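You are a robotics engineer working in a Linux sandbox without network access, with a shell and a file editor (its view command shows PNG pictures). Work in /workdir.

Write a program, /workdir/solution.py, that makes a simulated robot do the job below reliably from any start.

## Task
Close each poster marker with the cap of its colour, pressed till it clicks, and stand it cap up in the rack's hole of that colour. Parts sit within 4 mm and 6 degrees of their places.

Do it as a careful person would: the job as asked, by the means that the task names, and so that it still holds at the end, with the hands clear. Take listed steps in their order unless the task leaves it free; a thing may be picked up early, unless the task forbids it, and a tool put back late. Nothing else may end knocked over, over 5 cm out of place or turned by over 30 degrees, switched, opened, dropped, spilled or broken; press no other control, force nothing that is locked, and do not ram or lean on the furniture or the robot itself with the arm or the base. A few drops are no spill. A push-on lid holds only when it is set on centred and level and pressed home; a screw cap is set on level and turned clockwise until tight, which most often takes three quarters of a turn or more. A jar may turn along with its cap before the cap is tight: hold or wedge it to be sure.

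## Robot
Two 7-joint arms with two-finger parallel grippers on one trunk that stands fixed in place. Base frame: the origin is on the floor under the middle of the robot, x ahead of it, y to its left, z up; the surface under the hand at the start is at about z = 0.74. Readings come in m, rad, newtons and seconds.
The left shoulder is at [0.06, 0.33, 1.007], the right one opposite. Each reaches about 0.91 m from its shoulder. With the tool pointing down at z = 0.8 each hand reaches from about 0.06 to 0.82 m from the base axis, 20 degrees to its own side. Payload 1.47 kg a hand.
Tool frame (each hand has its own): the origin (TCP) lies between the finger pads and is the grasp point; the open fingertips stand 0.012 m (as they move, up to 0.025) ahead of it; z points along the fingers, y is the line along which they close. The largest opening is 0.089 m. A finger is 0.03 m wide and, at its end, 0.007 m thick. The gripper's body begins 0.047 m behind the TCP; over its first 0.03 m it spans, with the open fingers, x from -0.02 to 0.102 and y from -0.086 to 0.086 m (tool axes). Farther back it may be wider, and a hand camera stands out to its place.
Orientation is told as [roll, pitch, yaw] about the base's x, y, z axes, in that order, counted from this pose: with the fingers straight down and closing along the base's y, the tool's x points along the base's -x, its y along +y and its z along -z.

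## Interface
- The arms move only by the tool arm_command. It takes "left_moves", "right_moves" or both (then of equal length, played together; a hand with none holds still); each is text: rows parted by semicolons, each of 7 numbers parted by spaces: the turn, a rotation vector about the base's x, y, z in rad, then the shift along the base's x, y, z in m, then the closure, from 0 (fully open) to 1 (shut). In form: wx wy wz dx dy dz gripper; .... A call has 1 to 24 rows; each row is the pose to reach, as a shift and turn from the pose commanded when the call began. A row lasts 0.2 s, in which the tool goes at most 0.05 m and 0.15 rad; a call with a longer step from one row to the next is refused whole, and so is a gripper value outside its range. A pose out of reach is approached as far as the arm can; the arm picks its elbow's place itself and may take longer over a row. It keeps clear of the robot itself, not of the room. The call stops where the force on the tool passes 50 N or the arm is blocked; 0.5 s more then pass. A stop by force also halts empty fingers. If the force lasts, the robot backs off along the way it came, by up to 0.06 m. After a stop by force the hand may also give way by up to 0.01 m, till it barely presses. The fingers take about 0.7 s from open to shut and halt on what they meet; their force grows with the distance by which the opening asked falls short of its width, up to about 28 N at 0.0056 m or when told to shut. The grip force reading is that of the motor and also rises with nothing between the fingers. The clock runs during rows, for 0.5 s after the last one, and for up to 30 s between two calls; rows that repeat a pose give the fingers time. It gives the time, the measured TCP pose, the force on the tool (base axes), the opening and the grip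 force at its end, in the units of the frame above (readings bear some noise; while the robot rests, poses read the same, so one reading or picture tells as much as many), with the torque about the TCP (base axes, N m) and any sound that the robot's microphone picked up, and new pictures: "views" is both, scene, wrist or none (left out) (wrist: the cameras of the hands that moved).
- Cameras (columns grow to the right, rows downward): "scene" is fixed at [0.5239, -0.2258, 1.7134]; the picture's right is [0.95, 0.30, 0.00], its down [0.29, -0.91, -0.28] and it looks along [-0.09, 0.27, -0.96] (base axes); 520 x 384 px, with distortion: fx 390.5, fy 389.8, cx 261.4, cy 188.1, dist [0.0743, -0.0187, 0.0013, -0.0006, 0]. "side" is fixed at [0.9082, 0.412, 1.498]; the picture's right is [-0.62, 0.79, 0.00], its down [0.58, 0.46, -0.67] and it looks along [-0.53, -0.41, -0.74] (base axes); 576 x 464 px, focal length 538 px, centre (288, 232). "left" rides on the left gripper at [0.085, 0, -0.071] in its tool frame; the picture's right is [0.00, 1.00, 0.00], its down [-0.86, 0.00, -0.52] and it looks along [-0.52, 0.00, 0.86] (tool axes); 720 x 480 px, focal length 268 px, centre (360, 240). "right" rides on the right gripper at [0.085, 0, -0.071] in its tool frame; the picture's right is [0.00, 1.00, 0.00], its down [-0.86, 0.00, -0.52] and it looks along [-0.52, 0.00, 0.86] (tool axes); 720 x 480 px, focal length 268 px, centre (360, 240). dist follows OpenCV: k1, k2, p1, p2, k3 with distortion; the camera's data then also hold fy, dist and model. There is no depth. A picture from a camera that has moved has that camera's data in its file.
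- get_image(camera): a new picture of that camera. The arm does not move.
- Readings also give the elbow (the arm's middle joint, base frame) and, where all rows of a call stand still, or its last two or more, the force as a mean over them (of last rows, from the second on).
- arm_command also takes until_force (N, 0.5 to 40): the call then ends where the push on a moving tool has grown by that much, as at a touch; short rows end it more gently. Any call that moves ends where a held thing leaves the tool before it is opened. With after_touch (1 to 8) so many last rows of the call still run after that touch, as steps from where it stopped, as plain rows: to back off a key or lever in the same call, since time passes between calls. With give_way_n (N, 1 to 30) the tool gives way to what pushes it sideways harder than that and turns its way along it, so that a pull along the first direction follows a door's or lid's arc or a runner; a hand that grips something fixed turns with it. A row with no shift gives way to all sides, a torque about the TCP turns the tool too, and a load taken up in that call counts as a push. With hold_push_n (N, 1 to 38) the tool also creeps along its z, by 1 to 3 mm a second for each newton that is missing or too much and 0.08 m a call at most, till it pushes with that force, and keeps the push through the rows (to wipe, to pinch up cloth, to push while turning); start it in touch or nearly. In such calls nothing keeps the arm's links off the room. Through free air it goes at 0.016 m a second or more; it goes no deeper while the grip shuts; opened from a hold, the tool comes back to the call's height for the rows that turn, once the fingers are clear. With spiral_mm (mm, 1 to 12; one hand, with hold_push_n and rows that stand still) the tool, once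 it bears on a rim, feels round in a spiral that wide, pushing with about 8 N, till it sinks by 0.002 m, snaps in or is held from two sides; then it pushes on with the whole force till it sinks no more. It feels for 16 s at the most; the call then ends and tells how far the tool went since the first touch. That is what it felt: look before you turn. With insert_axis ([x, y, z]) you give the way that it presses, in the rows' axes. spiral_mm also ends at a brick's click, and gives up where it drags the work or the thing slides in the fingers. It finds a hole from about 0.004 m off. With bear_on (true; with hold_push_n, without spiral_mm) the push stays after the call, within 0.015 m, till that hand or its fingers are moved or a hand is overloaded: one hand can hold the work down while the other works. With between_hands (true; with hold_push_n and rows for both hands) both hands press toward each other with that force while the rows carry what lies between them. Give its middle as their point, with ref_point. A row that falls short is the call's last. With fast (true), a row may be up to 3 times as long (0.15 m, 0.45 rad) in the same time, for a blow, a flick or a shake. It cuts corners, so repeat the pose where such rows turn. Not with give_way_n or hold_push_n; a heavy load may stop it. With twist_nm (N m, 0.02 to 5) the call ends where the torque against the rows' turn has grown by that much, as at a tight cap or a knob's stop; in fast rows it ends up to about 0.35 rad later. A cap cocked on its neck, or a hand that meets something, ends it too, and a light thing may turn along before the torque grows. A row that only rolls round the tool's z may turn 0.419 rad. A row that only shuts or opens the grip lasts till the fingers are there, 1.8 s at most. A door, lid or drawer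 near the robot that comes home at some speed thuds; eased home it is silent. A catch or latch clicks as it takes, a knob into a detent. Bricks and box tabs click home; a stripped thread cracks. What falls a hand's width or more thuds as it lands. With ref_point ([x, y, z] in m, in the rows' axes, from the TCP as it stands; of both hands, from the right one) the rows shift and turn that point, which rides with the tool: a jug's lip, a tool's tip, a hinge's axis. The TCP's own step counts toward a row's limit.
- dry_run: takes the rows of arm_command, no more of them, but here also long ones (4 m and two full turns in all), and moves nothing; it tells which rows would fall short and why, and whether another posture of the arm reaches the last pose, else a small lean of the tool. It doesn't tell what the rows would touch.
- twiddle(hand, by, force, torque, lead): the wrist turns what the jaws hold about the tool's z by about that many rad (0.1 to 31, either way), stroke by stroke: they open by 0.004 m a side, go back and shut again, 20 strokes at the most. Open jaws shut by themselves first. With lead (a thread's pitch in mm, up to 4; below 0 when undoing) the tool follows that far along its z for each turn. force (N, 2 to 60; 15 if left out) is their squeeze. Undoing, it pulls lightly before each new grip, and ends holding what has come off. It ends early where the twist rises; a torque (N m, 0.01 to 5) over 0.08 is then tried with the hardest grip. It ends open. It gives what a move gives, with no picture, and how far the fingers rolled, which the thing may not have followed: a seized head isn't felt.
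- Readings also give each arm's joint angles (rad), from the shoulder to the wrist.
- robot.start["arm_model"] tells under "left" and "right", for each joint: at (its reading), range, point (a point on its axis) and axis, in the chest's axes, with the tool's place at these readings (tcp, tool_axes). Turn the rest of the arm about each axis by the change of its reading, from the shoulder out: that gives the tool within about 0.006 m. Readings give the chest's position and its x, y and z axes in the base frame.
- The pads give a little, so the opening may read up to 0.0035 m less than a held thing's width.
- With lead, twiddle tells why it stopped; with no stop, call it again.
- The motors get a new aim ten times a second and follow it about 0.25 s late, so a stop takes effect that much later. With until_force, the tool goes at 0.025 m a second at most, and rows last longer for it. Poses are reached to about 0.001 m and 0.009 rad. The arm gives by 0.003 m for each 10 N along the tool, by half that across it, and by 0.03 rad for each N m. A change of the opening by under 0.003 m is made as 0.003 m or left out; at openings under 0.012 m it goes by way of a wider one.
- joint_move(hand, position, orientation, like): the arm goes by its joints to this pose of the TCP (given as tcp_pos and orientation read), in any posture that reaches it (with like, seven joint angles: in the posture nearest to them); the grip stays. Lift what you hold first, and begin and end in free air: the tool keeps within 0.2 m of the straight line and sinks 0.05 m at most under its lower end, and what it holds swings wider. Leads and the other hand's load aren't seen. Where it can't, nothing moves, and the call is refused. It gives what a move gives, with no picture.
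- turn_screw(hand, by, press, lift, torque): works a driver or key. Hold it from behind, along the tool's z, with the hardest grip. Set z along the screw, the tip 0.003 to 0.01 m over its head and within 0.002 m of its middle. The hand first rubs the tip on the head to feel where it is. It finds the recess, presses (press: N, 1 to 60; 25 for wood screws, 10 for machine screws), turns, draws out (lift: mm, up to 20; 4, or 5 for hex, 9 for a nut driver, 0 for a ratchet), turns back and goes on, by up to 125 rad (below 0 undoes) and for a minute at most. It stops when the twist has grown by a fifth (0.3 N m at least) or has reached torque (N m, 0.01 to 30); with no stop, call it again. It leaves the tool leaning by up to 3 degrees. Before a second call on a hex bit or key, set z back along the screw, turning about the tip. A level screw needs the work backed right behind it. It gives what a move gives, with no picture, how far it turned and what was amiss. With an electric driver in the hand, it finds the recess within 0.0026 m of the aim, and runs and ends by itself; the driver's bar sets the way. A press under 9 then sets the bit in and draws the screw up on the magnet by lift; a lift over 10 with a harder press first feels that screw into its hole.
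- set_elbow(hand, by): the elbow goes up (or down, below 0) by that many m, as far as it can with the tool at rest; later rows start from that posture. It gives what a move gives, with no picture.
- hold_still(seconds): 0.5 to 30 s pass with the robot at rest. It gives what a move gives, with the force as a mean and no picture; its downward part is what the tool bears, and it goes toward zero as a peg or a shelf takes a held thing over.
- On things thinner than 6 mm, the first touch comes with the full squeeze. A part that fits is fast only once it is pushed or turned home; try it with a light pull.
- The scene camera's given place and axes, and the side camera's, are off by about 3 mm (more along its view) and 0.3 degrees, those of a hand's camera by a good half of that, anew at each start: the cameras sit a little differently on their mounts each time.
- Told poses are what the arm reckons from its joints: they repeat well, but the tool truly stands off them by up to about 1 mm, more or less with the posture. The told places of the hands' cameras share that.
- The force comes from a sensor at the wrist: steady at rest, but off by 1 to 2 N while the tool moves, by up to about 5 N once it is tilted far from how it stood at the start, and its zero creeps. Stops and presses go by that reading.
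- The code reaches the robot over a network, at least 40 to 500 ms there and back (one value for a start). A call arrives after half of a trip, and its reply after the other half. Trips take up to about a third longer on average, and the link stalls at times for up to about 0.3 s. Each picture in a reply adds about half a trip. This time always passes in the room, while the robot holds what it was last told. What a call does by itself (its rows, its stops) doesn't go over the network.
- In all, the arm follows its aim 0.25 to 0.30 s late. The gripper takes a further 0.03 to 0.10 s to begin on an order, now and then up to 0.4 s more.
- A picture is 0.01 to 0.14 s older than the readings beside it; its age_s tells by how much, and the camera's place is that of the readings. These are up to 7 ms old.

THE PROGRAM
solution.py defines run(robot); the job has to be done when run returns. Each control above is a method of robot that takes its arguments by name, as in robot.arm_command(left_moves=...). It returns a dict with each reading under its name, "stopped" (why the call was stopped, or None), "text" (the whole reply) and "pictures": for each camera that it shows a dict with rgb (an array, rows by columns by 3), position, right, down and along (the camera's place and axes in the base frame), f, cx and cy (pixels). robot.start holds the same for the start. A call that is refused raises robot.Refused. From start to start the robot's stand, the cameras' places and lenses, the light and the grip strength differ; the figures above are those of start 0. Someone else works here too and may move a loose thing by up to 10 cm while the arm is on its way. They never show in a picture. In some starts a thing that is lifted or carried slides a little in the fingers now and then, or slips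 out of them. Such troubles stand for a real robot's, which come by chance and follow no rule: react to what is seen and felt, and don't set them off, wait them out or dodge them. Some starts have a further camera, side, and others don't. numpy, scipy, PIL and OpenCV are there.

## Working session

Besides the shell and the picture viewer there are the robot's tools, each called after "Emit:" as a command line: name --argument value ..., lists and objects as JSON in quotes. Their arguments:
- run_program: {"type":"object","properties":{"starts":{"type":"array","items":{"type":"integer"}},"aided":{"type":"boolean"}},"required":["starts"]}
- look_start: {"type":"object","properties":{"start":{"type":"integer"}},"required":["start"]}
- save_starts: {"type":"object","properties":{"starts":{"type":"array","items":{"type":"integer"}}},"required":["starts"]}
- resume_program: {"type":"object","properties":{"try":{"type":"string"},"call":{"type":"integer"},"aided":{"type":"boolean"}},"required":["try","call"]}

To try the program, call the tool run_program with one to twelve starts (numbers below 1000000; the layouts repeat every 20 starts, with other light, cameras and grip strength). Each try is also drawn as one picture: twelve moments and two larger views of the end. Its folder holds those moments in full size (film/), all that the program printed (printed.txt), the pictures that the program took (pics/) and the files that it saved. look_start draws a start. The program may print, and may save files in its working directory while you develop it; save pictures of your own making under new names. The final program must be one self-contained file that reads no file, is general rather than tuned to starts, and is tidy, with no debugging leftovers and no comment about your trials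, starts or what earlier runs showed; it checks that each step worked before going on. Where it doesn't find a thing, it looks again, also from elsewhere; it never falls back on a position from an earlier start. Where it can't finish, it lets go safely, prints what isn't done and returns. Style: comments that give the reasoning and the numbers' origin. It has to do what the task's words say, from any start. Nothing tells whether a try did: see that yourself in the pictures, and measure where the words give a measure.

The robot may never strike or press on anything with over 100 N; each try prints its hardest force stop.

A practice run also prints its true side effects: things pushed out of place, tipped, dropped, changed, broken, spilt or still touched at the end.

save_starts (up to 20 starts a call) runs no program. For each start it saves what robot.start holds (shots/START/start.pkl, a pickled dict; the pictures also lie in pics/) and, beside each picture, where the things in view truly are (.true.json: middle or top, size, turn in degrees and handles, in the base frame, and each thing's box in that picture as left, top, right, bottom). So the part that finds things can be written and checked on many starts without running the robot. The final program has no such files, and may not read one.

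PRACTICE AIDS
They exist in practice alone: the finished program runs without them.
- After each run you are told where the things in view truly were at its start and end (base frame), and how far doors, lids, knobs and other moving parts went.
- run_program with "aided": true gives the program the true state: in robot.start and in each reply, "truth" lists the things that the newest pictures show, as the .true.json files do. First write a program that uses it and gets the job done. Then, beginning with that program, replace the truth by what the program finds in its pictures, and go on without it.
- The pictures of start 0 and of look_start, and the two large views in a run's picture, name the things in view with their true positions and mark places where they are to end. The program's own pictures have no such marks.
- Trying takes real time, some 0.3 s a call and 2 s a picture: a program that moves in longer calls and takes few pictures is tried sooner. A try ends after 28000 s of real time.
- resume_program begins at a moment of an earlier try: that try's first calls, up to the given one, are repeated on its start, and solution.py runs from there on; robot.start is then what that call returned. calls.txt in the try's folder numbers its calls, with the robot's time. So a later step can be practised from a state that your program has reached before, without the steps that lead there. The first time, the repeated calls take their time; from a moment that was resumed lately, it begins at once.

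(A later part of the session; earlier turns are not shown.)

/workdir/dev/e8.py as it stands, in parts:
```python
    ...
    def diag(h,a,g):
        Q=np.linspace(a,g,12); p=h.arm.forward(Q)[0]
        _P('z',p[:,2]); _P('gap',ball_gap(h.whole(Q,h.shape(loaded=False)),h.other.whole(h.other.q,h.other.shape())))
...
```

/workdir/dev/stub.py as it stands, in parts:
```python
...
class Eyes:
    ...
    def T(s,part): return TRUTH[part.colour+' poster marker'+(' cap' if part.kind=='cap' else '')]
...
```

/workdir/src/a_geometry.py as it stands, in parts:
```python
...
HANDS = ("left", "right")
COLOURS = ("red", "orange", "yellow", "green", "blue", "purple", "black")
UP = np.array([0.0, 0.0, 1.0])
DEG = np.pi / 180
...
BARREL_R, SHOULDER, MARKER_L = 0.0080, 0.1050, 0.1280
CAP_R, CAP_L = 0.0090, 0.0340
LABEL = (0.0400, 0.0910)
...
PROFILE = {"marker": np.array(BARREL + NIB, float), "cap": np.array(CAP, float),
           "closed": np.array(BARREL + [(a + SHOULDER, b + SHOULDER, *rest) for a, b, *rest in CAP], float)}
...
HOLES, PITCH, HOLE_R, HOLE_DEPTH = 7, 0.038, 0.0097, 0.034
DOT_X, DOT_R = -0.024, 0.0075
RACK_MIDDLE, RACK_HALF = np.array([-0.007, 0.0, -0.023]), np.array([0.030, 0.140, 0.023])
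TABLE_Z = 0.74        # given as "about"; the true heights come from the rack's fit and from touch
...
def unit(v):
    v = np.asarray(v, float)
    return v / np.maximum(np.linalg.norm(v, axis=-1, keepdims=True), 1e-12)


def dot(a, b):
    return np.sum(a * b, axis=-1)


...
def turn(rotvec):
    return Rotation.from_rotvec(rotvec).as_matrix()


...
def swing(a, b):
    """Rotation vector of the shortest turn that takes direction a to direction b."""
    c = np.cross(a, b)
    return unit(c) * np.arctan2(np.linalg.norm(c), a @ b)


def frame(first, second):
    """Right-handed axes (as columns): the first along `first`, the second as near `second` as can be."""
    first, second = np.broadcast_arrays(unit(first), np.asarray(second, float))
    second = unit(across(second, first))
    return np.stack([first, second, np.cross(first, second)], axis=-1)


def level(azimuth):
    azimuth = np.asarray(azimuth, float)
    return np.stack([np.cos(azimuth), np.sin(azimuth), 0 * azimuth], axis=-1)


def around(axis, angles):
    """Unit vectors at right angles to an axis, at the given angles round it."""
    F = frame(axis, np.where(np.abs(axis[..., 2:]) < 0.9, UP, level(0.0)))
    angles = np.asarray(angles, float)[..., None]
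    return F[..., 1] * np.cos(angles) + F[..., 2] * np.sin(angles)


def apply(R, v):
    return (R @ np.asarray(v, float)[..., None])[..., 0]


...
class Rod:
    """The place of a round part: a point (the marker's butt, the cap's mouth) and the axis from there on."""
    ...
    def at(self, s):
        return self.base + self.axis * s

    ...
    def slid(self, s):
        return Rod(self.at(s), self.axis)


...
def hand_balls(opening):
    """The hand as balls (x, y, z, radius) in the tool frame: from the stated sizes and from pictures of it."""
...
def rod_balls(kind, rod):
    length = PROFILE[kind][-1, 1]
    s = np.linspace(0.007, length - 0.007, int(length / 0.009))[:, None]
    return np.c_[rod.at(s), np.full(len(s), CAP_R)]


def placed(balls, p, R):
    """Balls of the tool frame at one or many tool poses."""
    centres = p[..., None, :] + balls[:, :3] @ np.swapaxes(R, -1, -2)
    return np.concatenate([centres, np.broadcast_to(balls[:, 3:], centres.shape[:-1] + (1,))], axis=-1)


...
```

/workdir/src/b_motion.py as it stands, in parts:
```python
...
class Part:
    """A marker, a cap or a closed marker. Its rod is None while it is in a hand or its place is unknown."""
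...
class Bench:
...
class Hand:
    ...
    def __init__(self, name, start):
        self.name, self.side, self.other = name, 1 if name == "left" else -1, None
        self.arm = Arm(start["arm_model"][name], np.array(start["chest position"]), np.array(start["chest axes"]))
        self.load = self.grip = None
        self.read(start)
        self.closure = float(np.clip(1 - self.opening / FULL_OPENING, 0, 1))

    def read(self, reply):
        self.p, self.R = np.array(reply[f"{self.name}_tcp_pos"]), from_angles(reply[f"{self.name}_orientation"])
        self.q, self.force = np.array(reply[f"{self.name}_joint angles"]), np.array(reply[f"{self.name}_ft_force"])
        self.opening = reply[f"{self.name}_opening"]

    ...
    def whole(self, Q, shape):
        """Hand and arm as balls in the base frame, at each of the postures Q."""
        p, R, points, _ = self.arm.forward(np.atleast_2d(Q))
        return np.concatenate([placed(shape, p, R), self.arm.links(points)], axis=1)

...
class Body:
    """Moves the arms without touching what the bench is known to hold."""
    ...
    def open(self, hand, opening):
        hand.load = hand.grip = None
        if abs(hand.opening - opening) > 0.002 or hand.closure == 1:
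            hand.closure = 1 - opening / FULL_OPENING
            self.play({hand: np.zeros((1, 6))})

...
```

View /tmp/m.png

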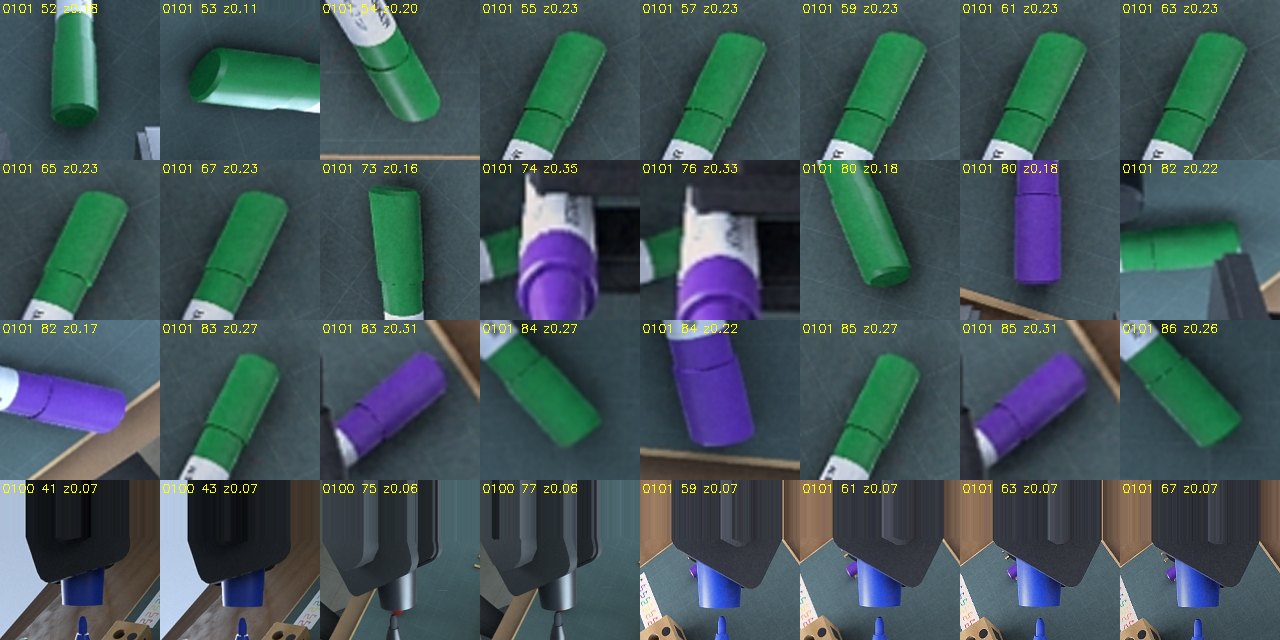

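```bash
cd /workdir && cat > src/c1_fit.py <<'E'


# ------------------------------------------------------------------------------------------------ reading the pictures

def ramp(x, zero, one):
    return np.clip((x - zero) / (one - zero), 0, 1)


def tone(rgb):
    """Colours on a log scale, where a change of light is a mere shift; the 8 keeps the grain in dark places small."""
    return np.log1p(np.maximum(rgb, 0) / 8)


def hue_and_light(colours):
    """Brightness and two colour differences. The latter count more: black and the board differ in little else."""
    return colours @ np.array([[1 / 3, -2.0, 0.0], [1 / 3, 2.0, -2.0], [1 / 3, 0.0, 2.0]], np.float32)


TONE_STEP = tone(255.0) / 63
STUFFS = COLOURS + ("label", "wood", "hole", "dot")


def likeness_table():
    """For each stuff and each of 64^3 tones, how much they are alike. The ranges were read off the cameras' pictures."""
    tones = np.stack(np.meshgrid(*[np.arange(64) * TONE_STEP] * 3, indexing="ij"), axis=-1).reshape(-1, 3)
    H, S, V = cv2.cvtColor((8 * np.expm1(tones) / 255).astype(np.float32)[:, None], cv2.COLOR_RGB2HSV)[:, 0].T

    def hue(low, high):
        return ramp(np.abs((H - (low + high) / 2 + 180) % 360 - 180) - (high - low) / 2, 7, 0)

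    def paint(low, high, saturation):
        return hue(low, high) * ramp(S, saturation - 0.15, saturation) * ramp(V, 0.05, 0.12)

    # Black is told from the shadows on the board by the board's excess of green.
    green_excess = tones[:, 1] - (tones[:, 0] + tones[:, 2]) / 2
    black = np.maximum(ramp(V, 0.15, 0.09), ramp(green_excess, 0.085, 0.05) * ramp(V, 0.6, 0.4))
    rows = [paint(-12, 8, 0.5), paint(20, 34, 0.62), paint(46, 64, 0.5), paint(128, 158, 0.48), paint(218, 234, 0.58),
            paint(246, 275, 0.42), black * ramp(np.ptp(tones, axis=1), 0.55, 0.4),
            ramp(S, 0.36, 0.26) * ramp(V, 0.3, 0.48), hue(22, 48) * ramp(S, 0.65, 0.5) * ramp(V, 0.3, 0.45),
            ramp(V, 0.55, 0.3) * np.maximum(hue(5, 55), ramp(V, 0.2, 0.12))]
    return np.array(rows + [np.maximum(1 - np.maximum(rows[-1], rows[-2]), 0.3)], np.float32)


LIKENESS = likeness_table()


def likeness(stuff, tones):
    r, g, b = np.moveaxis(np.minimum(tones / TONE_STEP + 0.5, 63).astype(np.int32), -1, 0)
    return LIKENESS[stuff, r << 12 | g << 6 | b]


class View:
    """A picture with its camera, and the robot's shape (as balls) at that time."""
    BOARD_HUE = np.array([-0.24, 0.0, 0.04])     # tone(rgb) - tone(g) of the work board

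    def __init__(self, picture, hand, robot_balls):
        self.hand, self.robot_balls = hand, robot_balls
        self.position = np.array(picture["position"], float)
        self.axes = Rotation.from_matrix(np.array([picture[k] for k in ("right", "down", "along")]).T).as_matrix()
        self.focal = np.array([picture["f"], picture.get("fy", picture["f"])])
        self.centre = np.array([picture["cx"], picture["cy"]]) - 0.5
        self.dist = np.array(picture["dist"]) if "dist" in picture else None
        self.rgb = cv2.GaussianBlur(np.asarray(picture["rgb"], np.float32), (0, 0), 0.7)
        self.size = np.array(self.rgb.shape[1::-1])
        pixels = (np.stack(np.meshgrid(*(np.arange(0, n, 2) for n in self.size)), axis=-1) - self.centre) / self.focal
        if self.dist is not None:
            pixels = cv2.undistortPoints(pixels.reshape(-1, 1, 2), np.eye(3), self.dist).reshape(pixels.shape)
        self.rays = np.dstack([pixels, np.ones(pixels.shape[:2])]) @ self.axes.T     # of every other pixel; depth 1

        # The board's even colour serves to take out the camera's colour cast.
        spots = self.on_plane(self.rays[::3, ::3].reshape(-1, 3), TABLE_Z)
        colours = self.rgb[::6, ::6].reshape(-1, 3)
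        hues = tone(colours) - tone(colours[:, 1:2])
        board = (np.abs(hues - self.BOARD_HUE).max(axis=1) < 0.1) & (colours[:, 1] < 130) & within_reach(spots)
        if board.sum() > 50:
            self.rgb *= np.exp(1.1 * (self.BOARD_HUE - np.median(hues[board], axis=0))).astype(np.float32)

    def on_plane(self, rays, height):
        return self.position + rays * ((height - self.position[2]) / np.minimum(rays[..., 2], -1e-6))[..., None]

    def project(self, local):
        """Pixels of points in the camera's own axes."""
        xy = np.clip(local[..., :2] / np.maximum(local[..., 2:], 0.005), -30, 30)
        if self.dist is not None:
            k1, k2, p1, p2, k3 = self.dist
            square = np.minimum(dot(xy, xy), 1.5)[..., None]
            xy = (xy * (1 + square * (k1 + square * (k2 + square * k3)) + 2 * xy @ [[p2], [p1]]) + square * [p2, p1])
        return xy * self.focal + self.centre

    def sample(self, pixels):
        return cv2.remap(self.rgb, pixels.astype(np.float32), None, cv2.INTER_LINEAR, borderMode=cv2.BORDER_REPLICATE)

    def cover(self, balls, rack):
        """For every other pixel, the depth at which the robot, these balls or the rack's box block the sight."""
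        depth = np.full(self.rays.shape[:2], 9.0, np.float32)
        balls = np.vstack([self.robot_balls, *balls])
        local, radius = (balls[:, :3] - self.position) @ self.axes, balls[:, 3]
        # A hand's camera sits inside one of its hand's balls; those that reach behind the lens are left out.
        order = [i for i in np.argsort(-local[:, 2]) if local[i, 2] > radius[i] + 0.003]
        local, radius = local[order, None], radius[order, None, None]
        rims = local + around(unit(local), np.arange(12) * 30 * DEG) * radius / np.sqrt(
            1 - radius ** 2 / dot(local, local)[..., None])
        for rim, z in zip(np.round(self.project(rims) * 4).astype(np.int32), local[:, 0, 2]):
            cv2.fillConvexPoly(depth, rim, float(z), shift=3)
        if rack:
            start, rays = (self.position - rack[0]) @ rack[1] - RACK_MIDDLE, self.rays @ rack[1] + 1e-9
            half = np.sign(rays) * (RACK_HALF + [0.002, 0.002, 0.0])
            enter, leave = ((-half - start) / rays).max(axis=2), ((half - start) / rays).min(axis=2)
            depth = np.where((enter < leave) & (enter > 0), np.minimum(depth, enter), depth)
        if self.hand:
            depth[int(self.centre[1] + 0.7 * self.focal[1]) // 2:] = 0     # the gripper's palm fills the bottom rows
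        depth[[0, 1, -2, -1]] = depth[:, [0, 1, -2, -1]] = 0
        return depth


def within_reach(spots):
    return (np.abs(spots[..., 0] - 0.65) < 0.35) & (np.abs(spots[..., 1]) < 0.65)


def uncovered(cover, pixels, depth):
    column, row = np.moveaxis(np.clip(pixels / 2 + 0.5, 0, np.array(cover.shape[::-1]) - 1).astype(np.int32), -1, 0)
    return (depth > 0.02) & (depth < cover[row, column] + 0.001)


class Shape:
    """Something to be found by its outline. `origin` and `axes` are the guess of its pose, and `spread` tells how far
    that may be off along and about those axes. Each point of the outline has a stuff inside and maybe one outside."""
    inside = outside = reach = None

    def __init__(self, origin, axes, spread):
        self.origin, self.axes, self.spread = origin, axes, np.array(spread)

    def outline(self, eye):
        """For each of many camera places in the shape's frame: the points, the outline's direction there, a direction
        that leads outward, and whether the inside may be any colour."""
        raise NotImplementedError

    def drawn(self, position, camera_axes, origins, axes, stride=1):
        """The outline at many poses, in a camera's axes: its points, and the outward normals of the planes through
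        the camera that touch it there."""
        eye = apply(np.swapaxes(axes, 1, 2), position - origins)[:, None]
        points, tangent, outward, glossy = self.outline(eye, slice(None, None, stride))
        normals = unit(np.cross(tangent, points - eye))
        normals *= np.sign(dot(normals, outward))[..., None]
        to_camera = np.swapaxes(camera_axes.T @ axes, 1, 2)
        return (points - eye) @ to_camera, normals @ to_camera, glossy

    def evidence(self, view, cover, origins, axes, width, stride=1):
        """How well the colours at `width` on either side of each outline point agree with it, and if it is in sight."""
        points, normals, glossy = self.drawn(view.position, view.axes, origins, axes, stride)
        pixels, depth = view.project(points), np.maximum(points[..., 2], 0.005)
        step = unit(normals[..., :2]) * np.maximum(
            np.minimum(width, self.reach[::stride]) * view.focal[0] / depth, 1.2)[..., None]
        inner, outer = tone(view.sample(pixels - step)), tone(view.sample(pixels + step))
        inside, outside = self.inside[::stride], self.outside[::stride]
        right_inside = np.maximum(likeness(inside, inner), 0.6 * glossy)
        right_outside = np.where(outside < 0, 1 - 0.5 * likeness(inside, outer), likeness(outside, outer))
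        contrast = np.linalg.norm(hue_and_light(inner - outer), axis=-1)
        seen = uncovered(cover, pixels - step, depth) & uncovered(cover, pixels + 0.5 * step, depth)
        return right_inside * right_outside * contrast ** 2 / (contrast ** 2 + 0.06) * seen, seen

    def score(self, view, cover, origins, axes, width, stride=1):
        """The mean evidence, lessened where little of the outline is in sight."""
        evidence, seen = self.evidence(view, cover, origins, axes, width, stride)
        return evidence.mean(axis=1) / (0.85 * seen.mean(axis=1) + 0.15)

    def scattered(self, origins, axes, count, spread, random):
        origins, axes = np.repeat(origins, count, axis=0), np.repeat(axes, count, axis=0)
        steps = random.normal(0, 1, (len(origins), 6)) * spread * random.uniform(0.2, 1.2, (len(origins), 1))
        steps[::count] = 0
        return origins + apply(axes, steps[:, :3]), axes @ turn(steps[:, 3:])

    def search(self, view, cover, origins, axes, random):
        """The best pose near any of many: the best few are scattered again and again, ever more finely."""
        score = np.concatenate([self.score(view, cover, origins[k:k + 2000], axes[k:k + 2000], 0.006, 3)
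                                for k in range(0, len(origins), 2000)])
        for width, kept in ((0.005, 24), (0.0035, 12), (0.002, 8), (0.0012, 5), (0.0008, 4), (0.0008, 3)):
            best = np.argsort(-score)[:kept]
            spread = np.minimum(self.spread, 0.8 * width * np.repeat([1, 1 / self.lever], 3))
            origins, axes = self.scattered(origins[best], axes[best], 200 // kept, spread, random)
            score = self.score(view, cover, origins, axes, width)
        return score.max(), origins[score.argmax()], axes[score.argmax()]

    def edges(self, view, cover, origin, axes):
        """Where the outline's points truly lie in the picture, to a part of a pixel, and how far to trust each."""
        points, normals, _ = self.drawn(view.position, view.axes, origin[None], axes[None])
        pixels, normals = view.project(points[0]), unit(normals[0, :, :2])
        for _ in range(3):
            profile = hue_and_light(view.sample(pixels[:, None] + normals[:, None] * np.linspace(-2.5, 2.5, 11)[:, None]))
            inner, outer = profile[:, :2].mean(axis=1, keepdims=True), profile[:, -2:].mean(axis=1, keepdims=True)
            share = dot(profile - outer, inner - outer) / (dot(inner - outer, inner - outer) + 1e-3)
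            pixels = pixels + normals * 5.5 * (np.clip(share, 0, 1).mean(axis=1, keepdims=True) - 0.5)
        return pixels, self.evidence(view, cover, origin[None], axes[None], 0.001)[0][0] ** 2


class RackShape(Shape):
    """The rims of the holes and of the colour dots."""
    lever = 0.11

    def __init__(self, origin, axes, spread, order=None):
        super().__init__(origin, axes, spread)
        hole, self.is_dot, angle = (x.ravel() for x in np.meshgrid(
            np.arange(HOLES), [0, 1], np.arange(10) * 36 * DEG, indexing="ij"))
        self.radial = level(angle)
        self.points = (np.c_[DOT_X * self.is_dot, PITCH * (hole - HOLES // 2), 0 * hole]
                       + self.radial * np.where(self.is_dot, DOT_R, HOLE_R)[:, None])
        self.inside = np.where(self.is_dot, STUFFS.index("dot"), STUFFS.index("hole"))
        self.outside, self.reach = np.full(len(hole), STUFFS.index("wood")), np.full(len(hole), 0.0045)

    def outline(self, eye, which):
        return self.points[which], np.cross(UP, self.radial[which]), self.radial[which], 0


class PartShape(Shape):
    """A round part: its two sides, the rims of its ends and those of its label. Its axis is x, its origin at `pivot`."""

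    def __init__(self, part, rod, pivot, side, spread):
        super().__init__(rod.at(pivot), frame(rod.axis, side), spread)
        self.part, self.pivot, self.lever = part, pivot, part.length / 2
        profile, paint, label = PROFILE[part.kind], STUFFS.index(part.colour), STUFFS.index("label")
        rows = []    # s, radius, side (or 0 on a rim), angle on the rim, way the rim faces, is an end, inside, outside
        for a, b, r_a, r_b, is_label in profile:
            count = round((b - a) / (0.0025 if part.kind == "cap" else 0.004))
            rows += [(a + f * (b - a), r_a + f * (r_b - r_a), side, 0, 0, 0, label if is_label else paint, -1)
                     for f in (np.arange(count) + 0.5) / max(count, 1) for side in (-1, 1)]
        rims = [(0.0, profile[0, 2], -1, 1, -1), (part.length, profile[-1, 3], 1, 1, -1)]
        if part.kind != "cap":
            rims += [(LABEL[0], BARREL_R, 1, 0, label), (LABEL[1], BARREL_R, -1, 0, label)]
        rows += [(s, r, 0, angle * DEG, facing, is_end, paint, outside) for s, r, facing, is_end, outside in rims
                 for angle in (np.linspace(-54, 54, 7) if r > 0.005 else [0])]
        self.rows = np.array(rows)
        self.inside, self.outside = self.rows[:, 6].astype(int), self.rows[:, 7].astype(int)
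        self.reach = 0.8 * self.rows[:, 1]

    @property
    def rod(self):
        return Rod(self.origin, self.axes[:, 0]).slid(-self.pivot)

    def outline(self, eye, which):
        s, radius, side, angle, facing, is_end = self.rows[which, :6].T
        s = s - self.pivot
        # Of an end that faces the camera the far rim is the outline; such a face may mirror the window.
        face_shows = (is_end > 0) & ((eye[..., 0] - s) * facing > 0)
        angle = (np.arctan2(eye[..., 2], eye[..., 1]) + angle + np.pi * face_shows
                 + side * np.arccos(np.minimum(radius / np.hypot(eye[..., 1], eye[..., 2] + 1e-9), 1)))
        cos, sin, nought, on_rim = np.cos(angle), np.sin(angle), 0 * angle, side == 0
        radial = np.maximum(np.abs(side), is_end)
        return (np.stack([s + nought, radius * cos, radius * sin], axis=-1),
                np.stack([~on_rim + nought, -sin * on_rim, cos * on_rim], axis=-1),
                np.stack([facing + nought, radial * cos, radial * sin], axis=-1), face_shows)


def adjust(sightings, camera_spread):
    """Least squares over the poses of the shapes and small corrections to those of the cameras, each held back by its
    spread. A sighting is (shape, view, edge pixels, weights). As all that one picture shows shares that picture's
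    correction, the shapes come out well placed to one another, however the camera is off."""
    shapes, views = (list(dict.fromkeys(sighting[k] for sighting in sightings)) for k in (0, 1))
    spread = np.array([shape.spread for shape in shapes] + [camera_spread] * len(views))
    bases = [(shape.origin, shape.axes) for shape in shapes] + [(view.position, view.axes) for view in views]
    x = np.zeros_like(spread)
    for tolerance in (6.0, 3.0, 1.5, 0.8, 0.6, 0.6, None):     # pixels; points further off than this count for little
        poses = [(origin + axes @ step[:3], axes @ turn(step[3:])) for (origin, axes), step in zip(bases, x)]
        if tolerance is None:
            break
        normal_matrix, gradient = np.diag(spread.ravel() ** -2.0), -(x / spread ** 2).ravel()
        for shape, view, pixels, weights in sightings:
            i, j = shapes.index(shape), len(shapes) + views.index(view)
            (origin, axes), (position, camera_axes) = poses[i], poses[j]
            points, normals = (a[0] for a in shape.drawn(position, camera_axes, origin[None], axes[None])[:2])
            error = dot(pixels - view.project(points), unit(normals[:, :2]))
            slope = normals * (view.focal[0] / np.maximum(
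                points[:, 2] * np.linalg.norm(normals[:, :2], axis=1), 0.005))[:, None]
            to_shape = camera_axes.T @ axes
            J = np.zeros((len(points), len(spread), 6))
            J[:, i] = np.c_[slope @ to_shape, np.cross(points - (origin - position) @ camera_axes, slope) @ to_shape]
            J[:, j] = -np.c_[slope, np.cross(points, slope)]
            # Neighbouring points err alike, so each is trusted only to a pixel.
            J, weights = J.reshape(len(points), -1), weights / (1 + (error / tolerance) ** 2)
            normal_matrix += J.T @ (J * weights[:, None])
            gradient += J.T @ (error * weights)
        x += np.linalg.solve(normal_matrix, gradient).reshape(x.shape)
    for shape, pose in zip(shapes, poses):
        shape.origin, shape.axes = pose
    return x[len(shapes):]
E
cat > dev/vbase.py <<'E'
"""offline access to logged pictures"""
import pickle,glob,time,sys,os
exec(''.join(open('/workdir/src/'+f).read() for f in ('a_geometry.py','b_motion.py','c1_fit.py')))
if os.path.exists('/workdir/src/c2_eyes.py'): exec(open('/workdir/src/c2_eyes.py').read())
np.set_printoptions(precision=2,suppress=True,linewidth=200)
def load(run): return pickle.load(open(f'/workdir/runs/{run}/log.pkl','rb'))
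class FakeRobot:
    class Refused(Exception): pass
    def __init__(s,start): s.start=start
def state(d,e):
    bench=Bench(); body=Body(FakeRobot(d['start']),bench)
    for h in body.hands: h.read(e['reading'])
    if 'parts' in e:
        bench.parts.clear()
        for k,(rod,racked) in e['parts'].items():
            p=bench.parts[k]=Part(*k); p.rod=Rod(*rod) if rod else None; p.racked=racked
        bench.rack=e['rack']; bench.floor=e['floor']
        if bench.rack: bench.middle=bench.rack[0]+[-0.11,0,-0.046]; bench.order=['black','purple','blue','green','yellow','orange','red']
        for h in body.hands:
            if h.name in e['held']: c,k,g=e['held'][h.name]; h.load=bench.parts[c,k]; h.grip=Rod(*g)
    return body,bench
def picture(e): return dict(e['pic'],rgb=cv2.imdecode(e['png'],1))
def robot_balls(body): return np.vstack([h.whole(h.q,h.shape(loaded=False))[0,-6:] for h in body.hands]+[placed(hand_balls(h.opening),h.p,h.R) for h in body.hands])
def view_of(body,e): return View(picture(e),next((h for h in body.hands if h.name==e['camera']),None),robot_balls(body))
def true_centre(e,part): return np.array(e['truth'][part.colour+' poster marker'+(' cap' if part.kind=='cap' else '')]['centre'])
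def centre(part,rod): return rod.at(CAP_L/2 if part.kind=='cap' else 0.064)
def draw(view,items,k=2,cover=None):
    im=cv2.resize(np.clip(view.rgb,0,255).astype(np.uint8),None,fx=k,fy=k,interpolation=cv2.INTER_CUBIC)
    if cover is not None:
        m=cv2.resize((cover<8).astype(np.uint8),im.shape[1::-1],interpolation=0); cs,_=cv2.findContours(m,cv2.RETR_LIST,1); cv2.drawContours(im,cs,-1,(255,0,255),1)
    for px,w in items:
        for p,a in zip(px,w):
            if np.abs(p).max()<3000: cv2.circle(im,tuple(int(round(v)) for v in (p+.5)*k-.5),1,(255,int(255*min(1,a*1.5)),0) if a>0 else (0,255,255),-1)
    return im
E
cat > dev/t_loc.py <<'E'
exec(open('/workdir/dev/vbase.py').read())
rng=np.random.default_rng(0); CS=np.r_[[0.002]*3,[0.2*DEG]*3]
for run in sys.argv[1:]:
    d=load(run); res={}
    for i,e in enumerate(d['log']):
        if e['camera'] not in HANDS or not e['tag'].endswith('pick'): continue
        body,bench=state(d,e); t0=time.time(); v=view_of(body,e); t1=time.time(); hand=v.hand
        part=min((p for p in bench.parts.values() if p.rod and p.colour==e['colour']),key=lambda p:np.linalg.norm(p.rod.base-hand.p))
        up=part.rod.axis[2]>.5
        sp=[.0007,.006,.006,1e-4,.3*DEG,.3*DEG] if up else [.006,.006,.0007,1e-4,.3*DEG,6*DEG]
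        off=np.r_[rng.normal(0,.004,2),0]; rod=Rod(part.rod.base+off,turn(UP*rng.normal(0,3*DEG))@part.rod.axis)
        sh=PartShape(part,rod,part.length/2,level(0.) if up else np.cross(UP,rod.axis),sp)
        cover=v.cover([rod_balls(p.kind,p.rod) for p in bench.parts.values() if p.rod and p is not part],bench.rack); t2=time.time()
        sc,o,A=sh.search(v,cover,*sh.scattered(sh.origin[None],sh.axes[None],500,sh.spread*1.5,rng),rng); t3=time.time()
        px,w=sh.edges(v,cover,o,A); x=adjust([(sh,v,px,w)],CS); t4=time.time()
        err=centre(part,sh.rod)-true_centre(e,part)
        print(run,i,e['camera'],part,'score %.2f'%sc,'err',err*1e3,'tool',hand.R.T@err*1e3,'ang %.1f'%np.degrees(np.linalg.norm(swing(sh.rod.axis,part.rod.axis))),'cam',x[0,:3]*1e3,'t %.2f %.2f %.2f %.2f'%(t1-t0,t2-t1,t3-t2,t4-t3))
        if part.colour=='black': cv2.imwrite(f'/tmp/b_{part.kind}.png',draw(v,[(px,w)],cover=cover)[...,::-1])
E
python3 dev/t_loc.py 012_start2 012_start3
```

```text
012_start2 4 right black cap score 0.52 err [ 2.65 -0.51 -0.09] tool [-2.17 -1.18  1.11] ang 0.0 cam [ 0.06  0.49 -0.61] t 0.02 0.01 0.02 0.00
012_start2 5 left black marker score 0.57 err [ 1.65 -0.57 -0.23] tool [-1.65 -0.57  0.23] ang 0.2 cam [ 0.92  1.01 -1.62] t 0.02 0.01 0.04 0.00
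012_start2 13 left purple cap score 0.94 err [-0.65  0.95 -0.37] tool [-0.78 -0.5   0.77] ang 0.0 cam [ 0.39  2.5  -1.66] t 0.01 0.01 0.02 0.00
012_start2 14 right purple marker score 0.86 err [ 2.64 -0.19 -0.22] tool [-2.64 -0.19  0.22] ang 0.1 cam [ 0.89  0.85 -1.6 ] t 0.01 0.01 0.04 0.00
012_start2 25 left blue marker score 0.88 err [ 1.21 -0.11 -0.28] tool [1.21 0.12 0.28] ang 0.2 cam [-0.38  0.98 -2.13] t 0.01 0.01 0.04 0.00
012_start2 26 right blue cap score 0.89 err [ 2.23 -1.62 -0.06] tool [-2.2  -0.28  1.63] ang 0.0 cam [ 0.11  0.4  -0.37] t 0.01 0.01 0.02 0.00
012_start2 36 right green cap score 0.93 err [ 1.8  -2.12 -0.13] tool [-2.2  -0.23  1.7 ] ang 0.0 cam [ 0.11  0.74 -0.94] t 0.01 0.01 0.02 0.00
012_start2 37 left green marker score 0.90 err [ 1.53 -0.16 -0.28] tool [1.53 0.16 0.28] ang 0.2 cam [ 0.01  0.63 -2.33] t 0.01 0.01 0.04 0.00
012_start2 46 right yellow marker score 0.88 err [-0.84 -0.72 -0.25] tool [-0.84  0.72  0.25] ang 0.2 cam [ 0.58  0.47 -2.06] t 0.01 0.01 0.04 0.00
012_start2 47 left yellow cap score 0.91 err [ 1.62  0.52 -0.27] tool [-0.81 -1.43  0.5 ] ang 0.1 cam [ 0.45  1.54 -1.63] t 0.02 0.01 0.02 0.00
012_start2 61 left orange marker score 0.86 err [ 1.04 -0.73 -0.26] tool [1.04 0.74 0.26] ang 0.2 cam [ 0.92  1.05 -1.82] t 0.01 0.01 0.04 0.00
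012_start2 62 right orange cap score 0.90 err [ 1.26 -1.22 -0.04] tool [-1.7  -0.42  0.05] ang 0.0 cam [-0.03  0.59 -0.06] t 0.01 0.01 0.02 0.00
012_start2 72 right red marker score 0.91 err [-1.24  0.35 -0.26] tool [-1.24 -0.35  0.26] ang 0.2 cam [-0.39  0.71 -2.04] t 0.01 0.01 0.04 0.00
012_start2 73 left red cap score 0.98 err [-0.36 -0.74 -0.38] tool [-0.42  0.62  0.51] ang 0.0 cam [ 0.37  2.68 -1.72] t 0.01 0.01 0.02 0.00
012_start3 4 right blue cap score 0.94 err [0.42 0.28 0.09] tool [-0.13  0.49 -0.04] ang 0.0 cam [-0.75 -0.45  0.58] t 0.01 0.01 0.02 0.00
012_start3 5 left blue marker score 0.89 err [-1.92 -0.5  -0.34] tool [-1.93  0.49  0.35] ang 0.2 cam [-0.24  1.58 -2.32] t 0.01 0.01 0.04 0.00
012_start3 15 right purple marker score 0.81 err [0.18 0.84 0.09] tool [-0.18  0.84 -0.08] ang 0.1 cam [ 0.5  -0.36  0.6 ] t 0.01 0.01 0.04 0.00
012_start3 16 left purple cap score 0.92 err [-0.55 -0.56 -0.28] tool [0.63 0.55 0.01] ang 0.0 cam [ 0.35  1.6  -1.67] t 0.01 0.01 0.02 0.00
012_start3 27 left green marker score 0.86 err [-2.18 -0.85 -0.35] tool [-2.18  0.85  0.35] ang 0.2 cam [ 0.02  1.92 -2.22] t 0.01 0.01 0.04 0.00
012_start3 28 right green cap score 0.89 err [ 0.87  1.52 -0.01] tool [-0.4   1.69  0.19] ang 0.0 cam [ 0.16 -0.26 -0.49] t 0.01 0.01 0.02 0.00
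012_start3 37 right black cap score 0.38 err [ 1.46  0.14 -0.01] tool [-0.89  1.13  0.26] ang 0.0 cam [-0.32  0.13 -0.04] t 0.01 0.01 0.02 0.00
012_start3 38 left black marker score 0.40 err [-2.21 -1.99 -0.17] tool [ 2.01 -1.98 -0.96] ang 0.4 cam [ 0.17  1.11 -0.92] t 0.01 0.01 0.04 0.00
012_start3 41 right yellow marker score 0.79 err [ 0.62 -1.64  0.14] tool [ 0.61  1.64 -0.14] ang 0.4 cam [-0.33 -0.79  0.86] t 0.01 0.01 0.04 0.00
012_start3 42 left yellow cap score 0.93 err [-0.2  -0.96 -0.3 ] tool [ 1.02 -0.05 -0.14] ang 0.0 cam [-0.1   1.69 -1.89] t 0.01 0.01 0.02 0.00
012_start3 50 left orange marker score 0.82 err [-1.22 -0.54 -0.31] tool [-1.22  0.54  0.32] ang 0.2 cam [ 0.1   1.08 -2.34] t 0.01 0.01 0.04 0.00
012_start3 51 right orange cap score 0.82 err [-0.32  1.98  0.12] tool [ 1.26  1.17 -1.04] ang 0.0 cam [-0.42 -1.05 -0.05] t 0.01 0.01 0.02 0.00
012_start3 59 right red marker score 0.87 err [-0.11 -1.93  0.11] tool [-0.12  1.93 -0.11] ang 0.1 cam [ 0.12 -0.38  0.81] t 0.01 0.01 0.04 0.00
012_start3 60 left red cap score 0.90 err [-1.04 -1.36 -0.23] tool [ 1.37 -1.04 -0.12] ang 0.0 cam [-0.22  1.55 -1.1 ] t 0.01 0.01 0.02 0.00
012_start3 68 right black marker score 0.55 err [-1.48  0.7   0.08] tool [-0.2   1.62 -0.09] ang 0.3 cam [ 0.45 -0.31  0.62] t 0.01 0.01 0.04 0.00
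012_start3 69 left black cap score 0.51 err [ 0.41 -0.31 -0.09] tool [0.44 0.27 0.1 ] ang 1.0 cam [ 0.09  0.18 -0.77] t 0.01 0.01 0.02 0.00
```

```bash
cd /workdir && cat > dev/t_blk.py <<'E'
exec(open('/workdir/dev/vbase.py').read())
rng=np.random.default_rng(0); CS=np.r_[[0.002]*3,[0.2*DEG]*3]; T=[]
for run in '010_start0 010_start1 012_start2 012_start3 012_start4 012_start5'.split():
    d=load(run)
    for i,e in enumerate(d['log']):
        if e['camera'] not in HANDS or not e['tag'].endswith('pick') or e['colour']!='black': continue
        body,bench=state(d,e); v=view_of(body,e); hand=v.hand
        part=min((p for p in bench.parts.values() if p.rod and p.colour==e['colour']),key=lambda p:np.linalg.norm(p.rod.base-hand.p))
        up=part.rod.axis[2]>.5
        sp=[.0007,.006,.006,1e-4,.3*DEG,.3*DEG] if up else [.006,.006,.0007,1e-4,.3*DEG,6*DEG]
        sh=PartShape(part,part.rod,part.length/2,level(0.) if up else np.cross(UP,part.rod.axis),sp)
        cover=v.cover([rod_balls(p.kind,p.rod) for p in bench.parts.values() if p.rod and p is not part],bench.rack)
        sc,o,A=sh.search(v,cover,*sh.scattered(sh.origin[None],sh.axes[None],500,sh.spread*1.5,rng),rng)
        px,w=sh.edges(v,cover,o,A); v0=v.rgb.copy(); v.rgb=255*(v.rgb/255)**.6
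        im=draw(v,[(px,w**.5)],k=4,cover=cover); c=px.mean(0)*4; r=max(np.ptp(px,axis=0).max()*4*.65,150)
        lk=cv2.resize((likeness(6,tone(v0))*255).astype(np.uint8),None,fx=4,fy=4)[...,None].repeat(3,2)
        t=np.vstack([cv2.resize(cv2.getRectSubPix(a,(int(2*r),int(2*r)),tuple(map(float,c))),(250,250),interpolation=cv2.INTER_AREA) for a in (im,lk)])
        cv2.putText(t,f'{run[-1]} {i} {sc:.2f}',(2,14),0,.5,(255,255,0),1); T.append(t)
while len(T)%6: T.append(np.zeros_like(T[0]))
cv2.imwrite('/tmp/m.png',np.vstack([np.hstack(T[i:i+6]) for i in range(0,min(len(T),18),6)])[...,::-1])
E
python3 dev/t_blk.py
```

```text
(no output)
```

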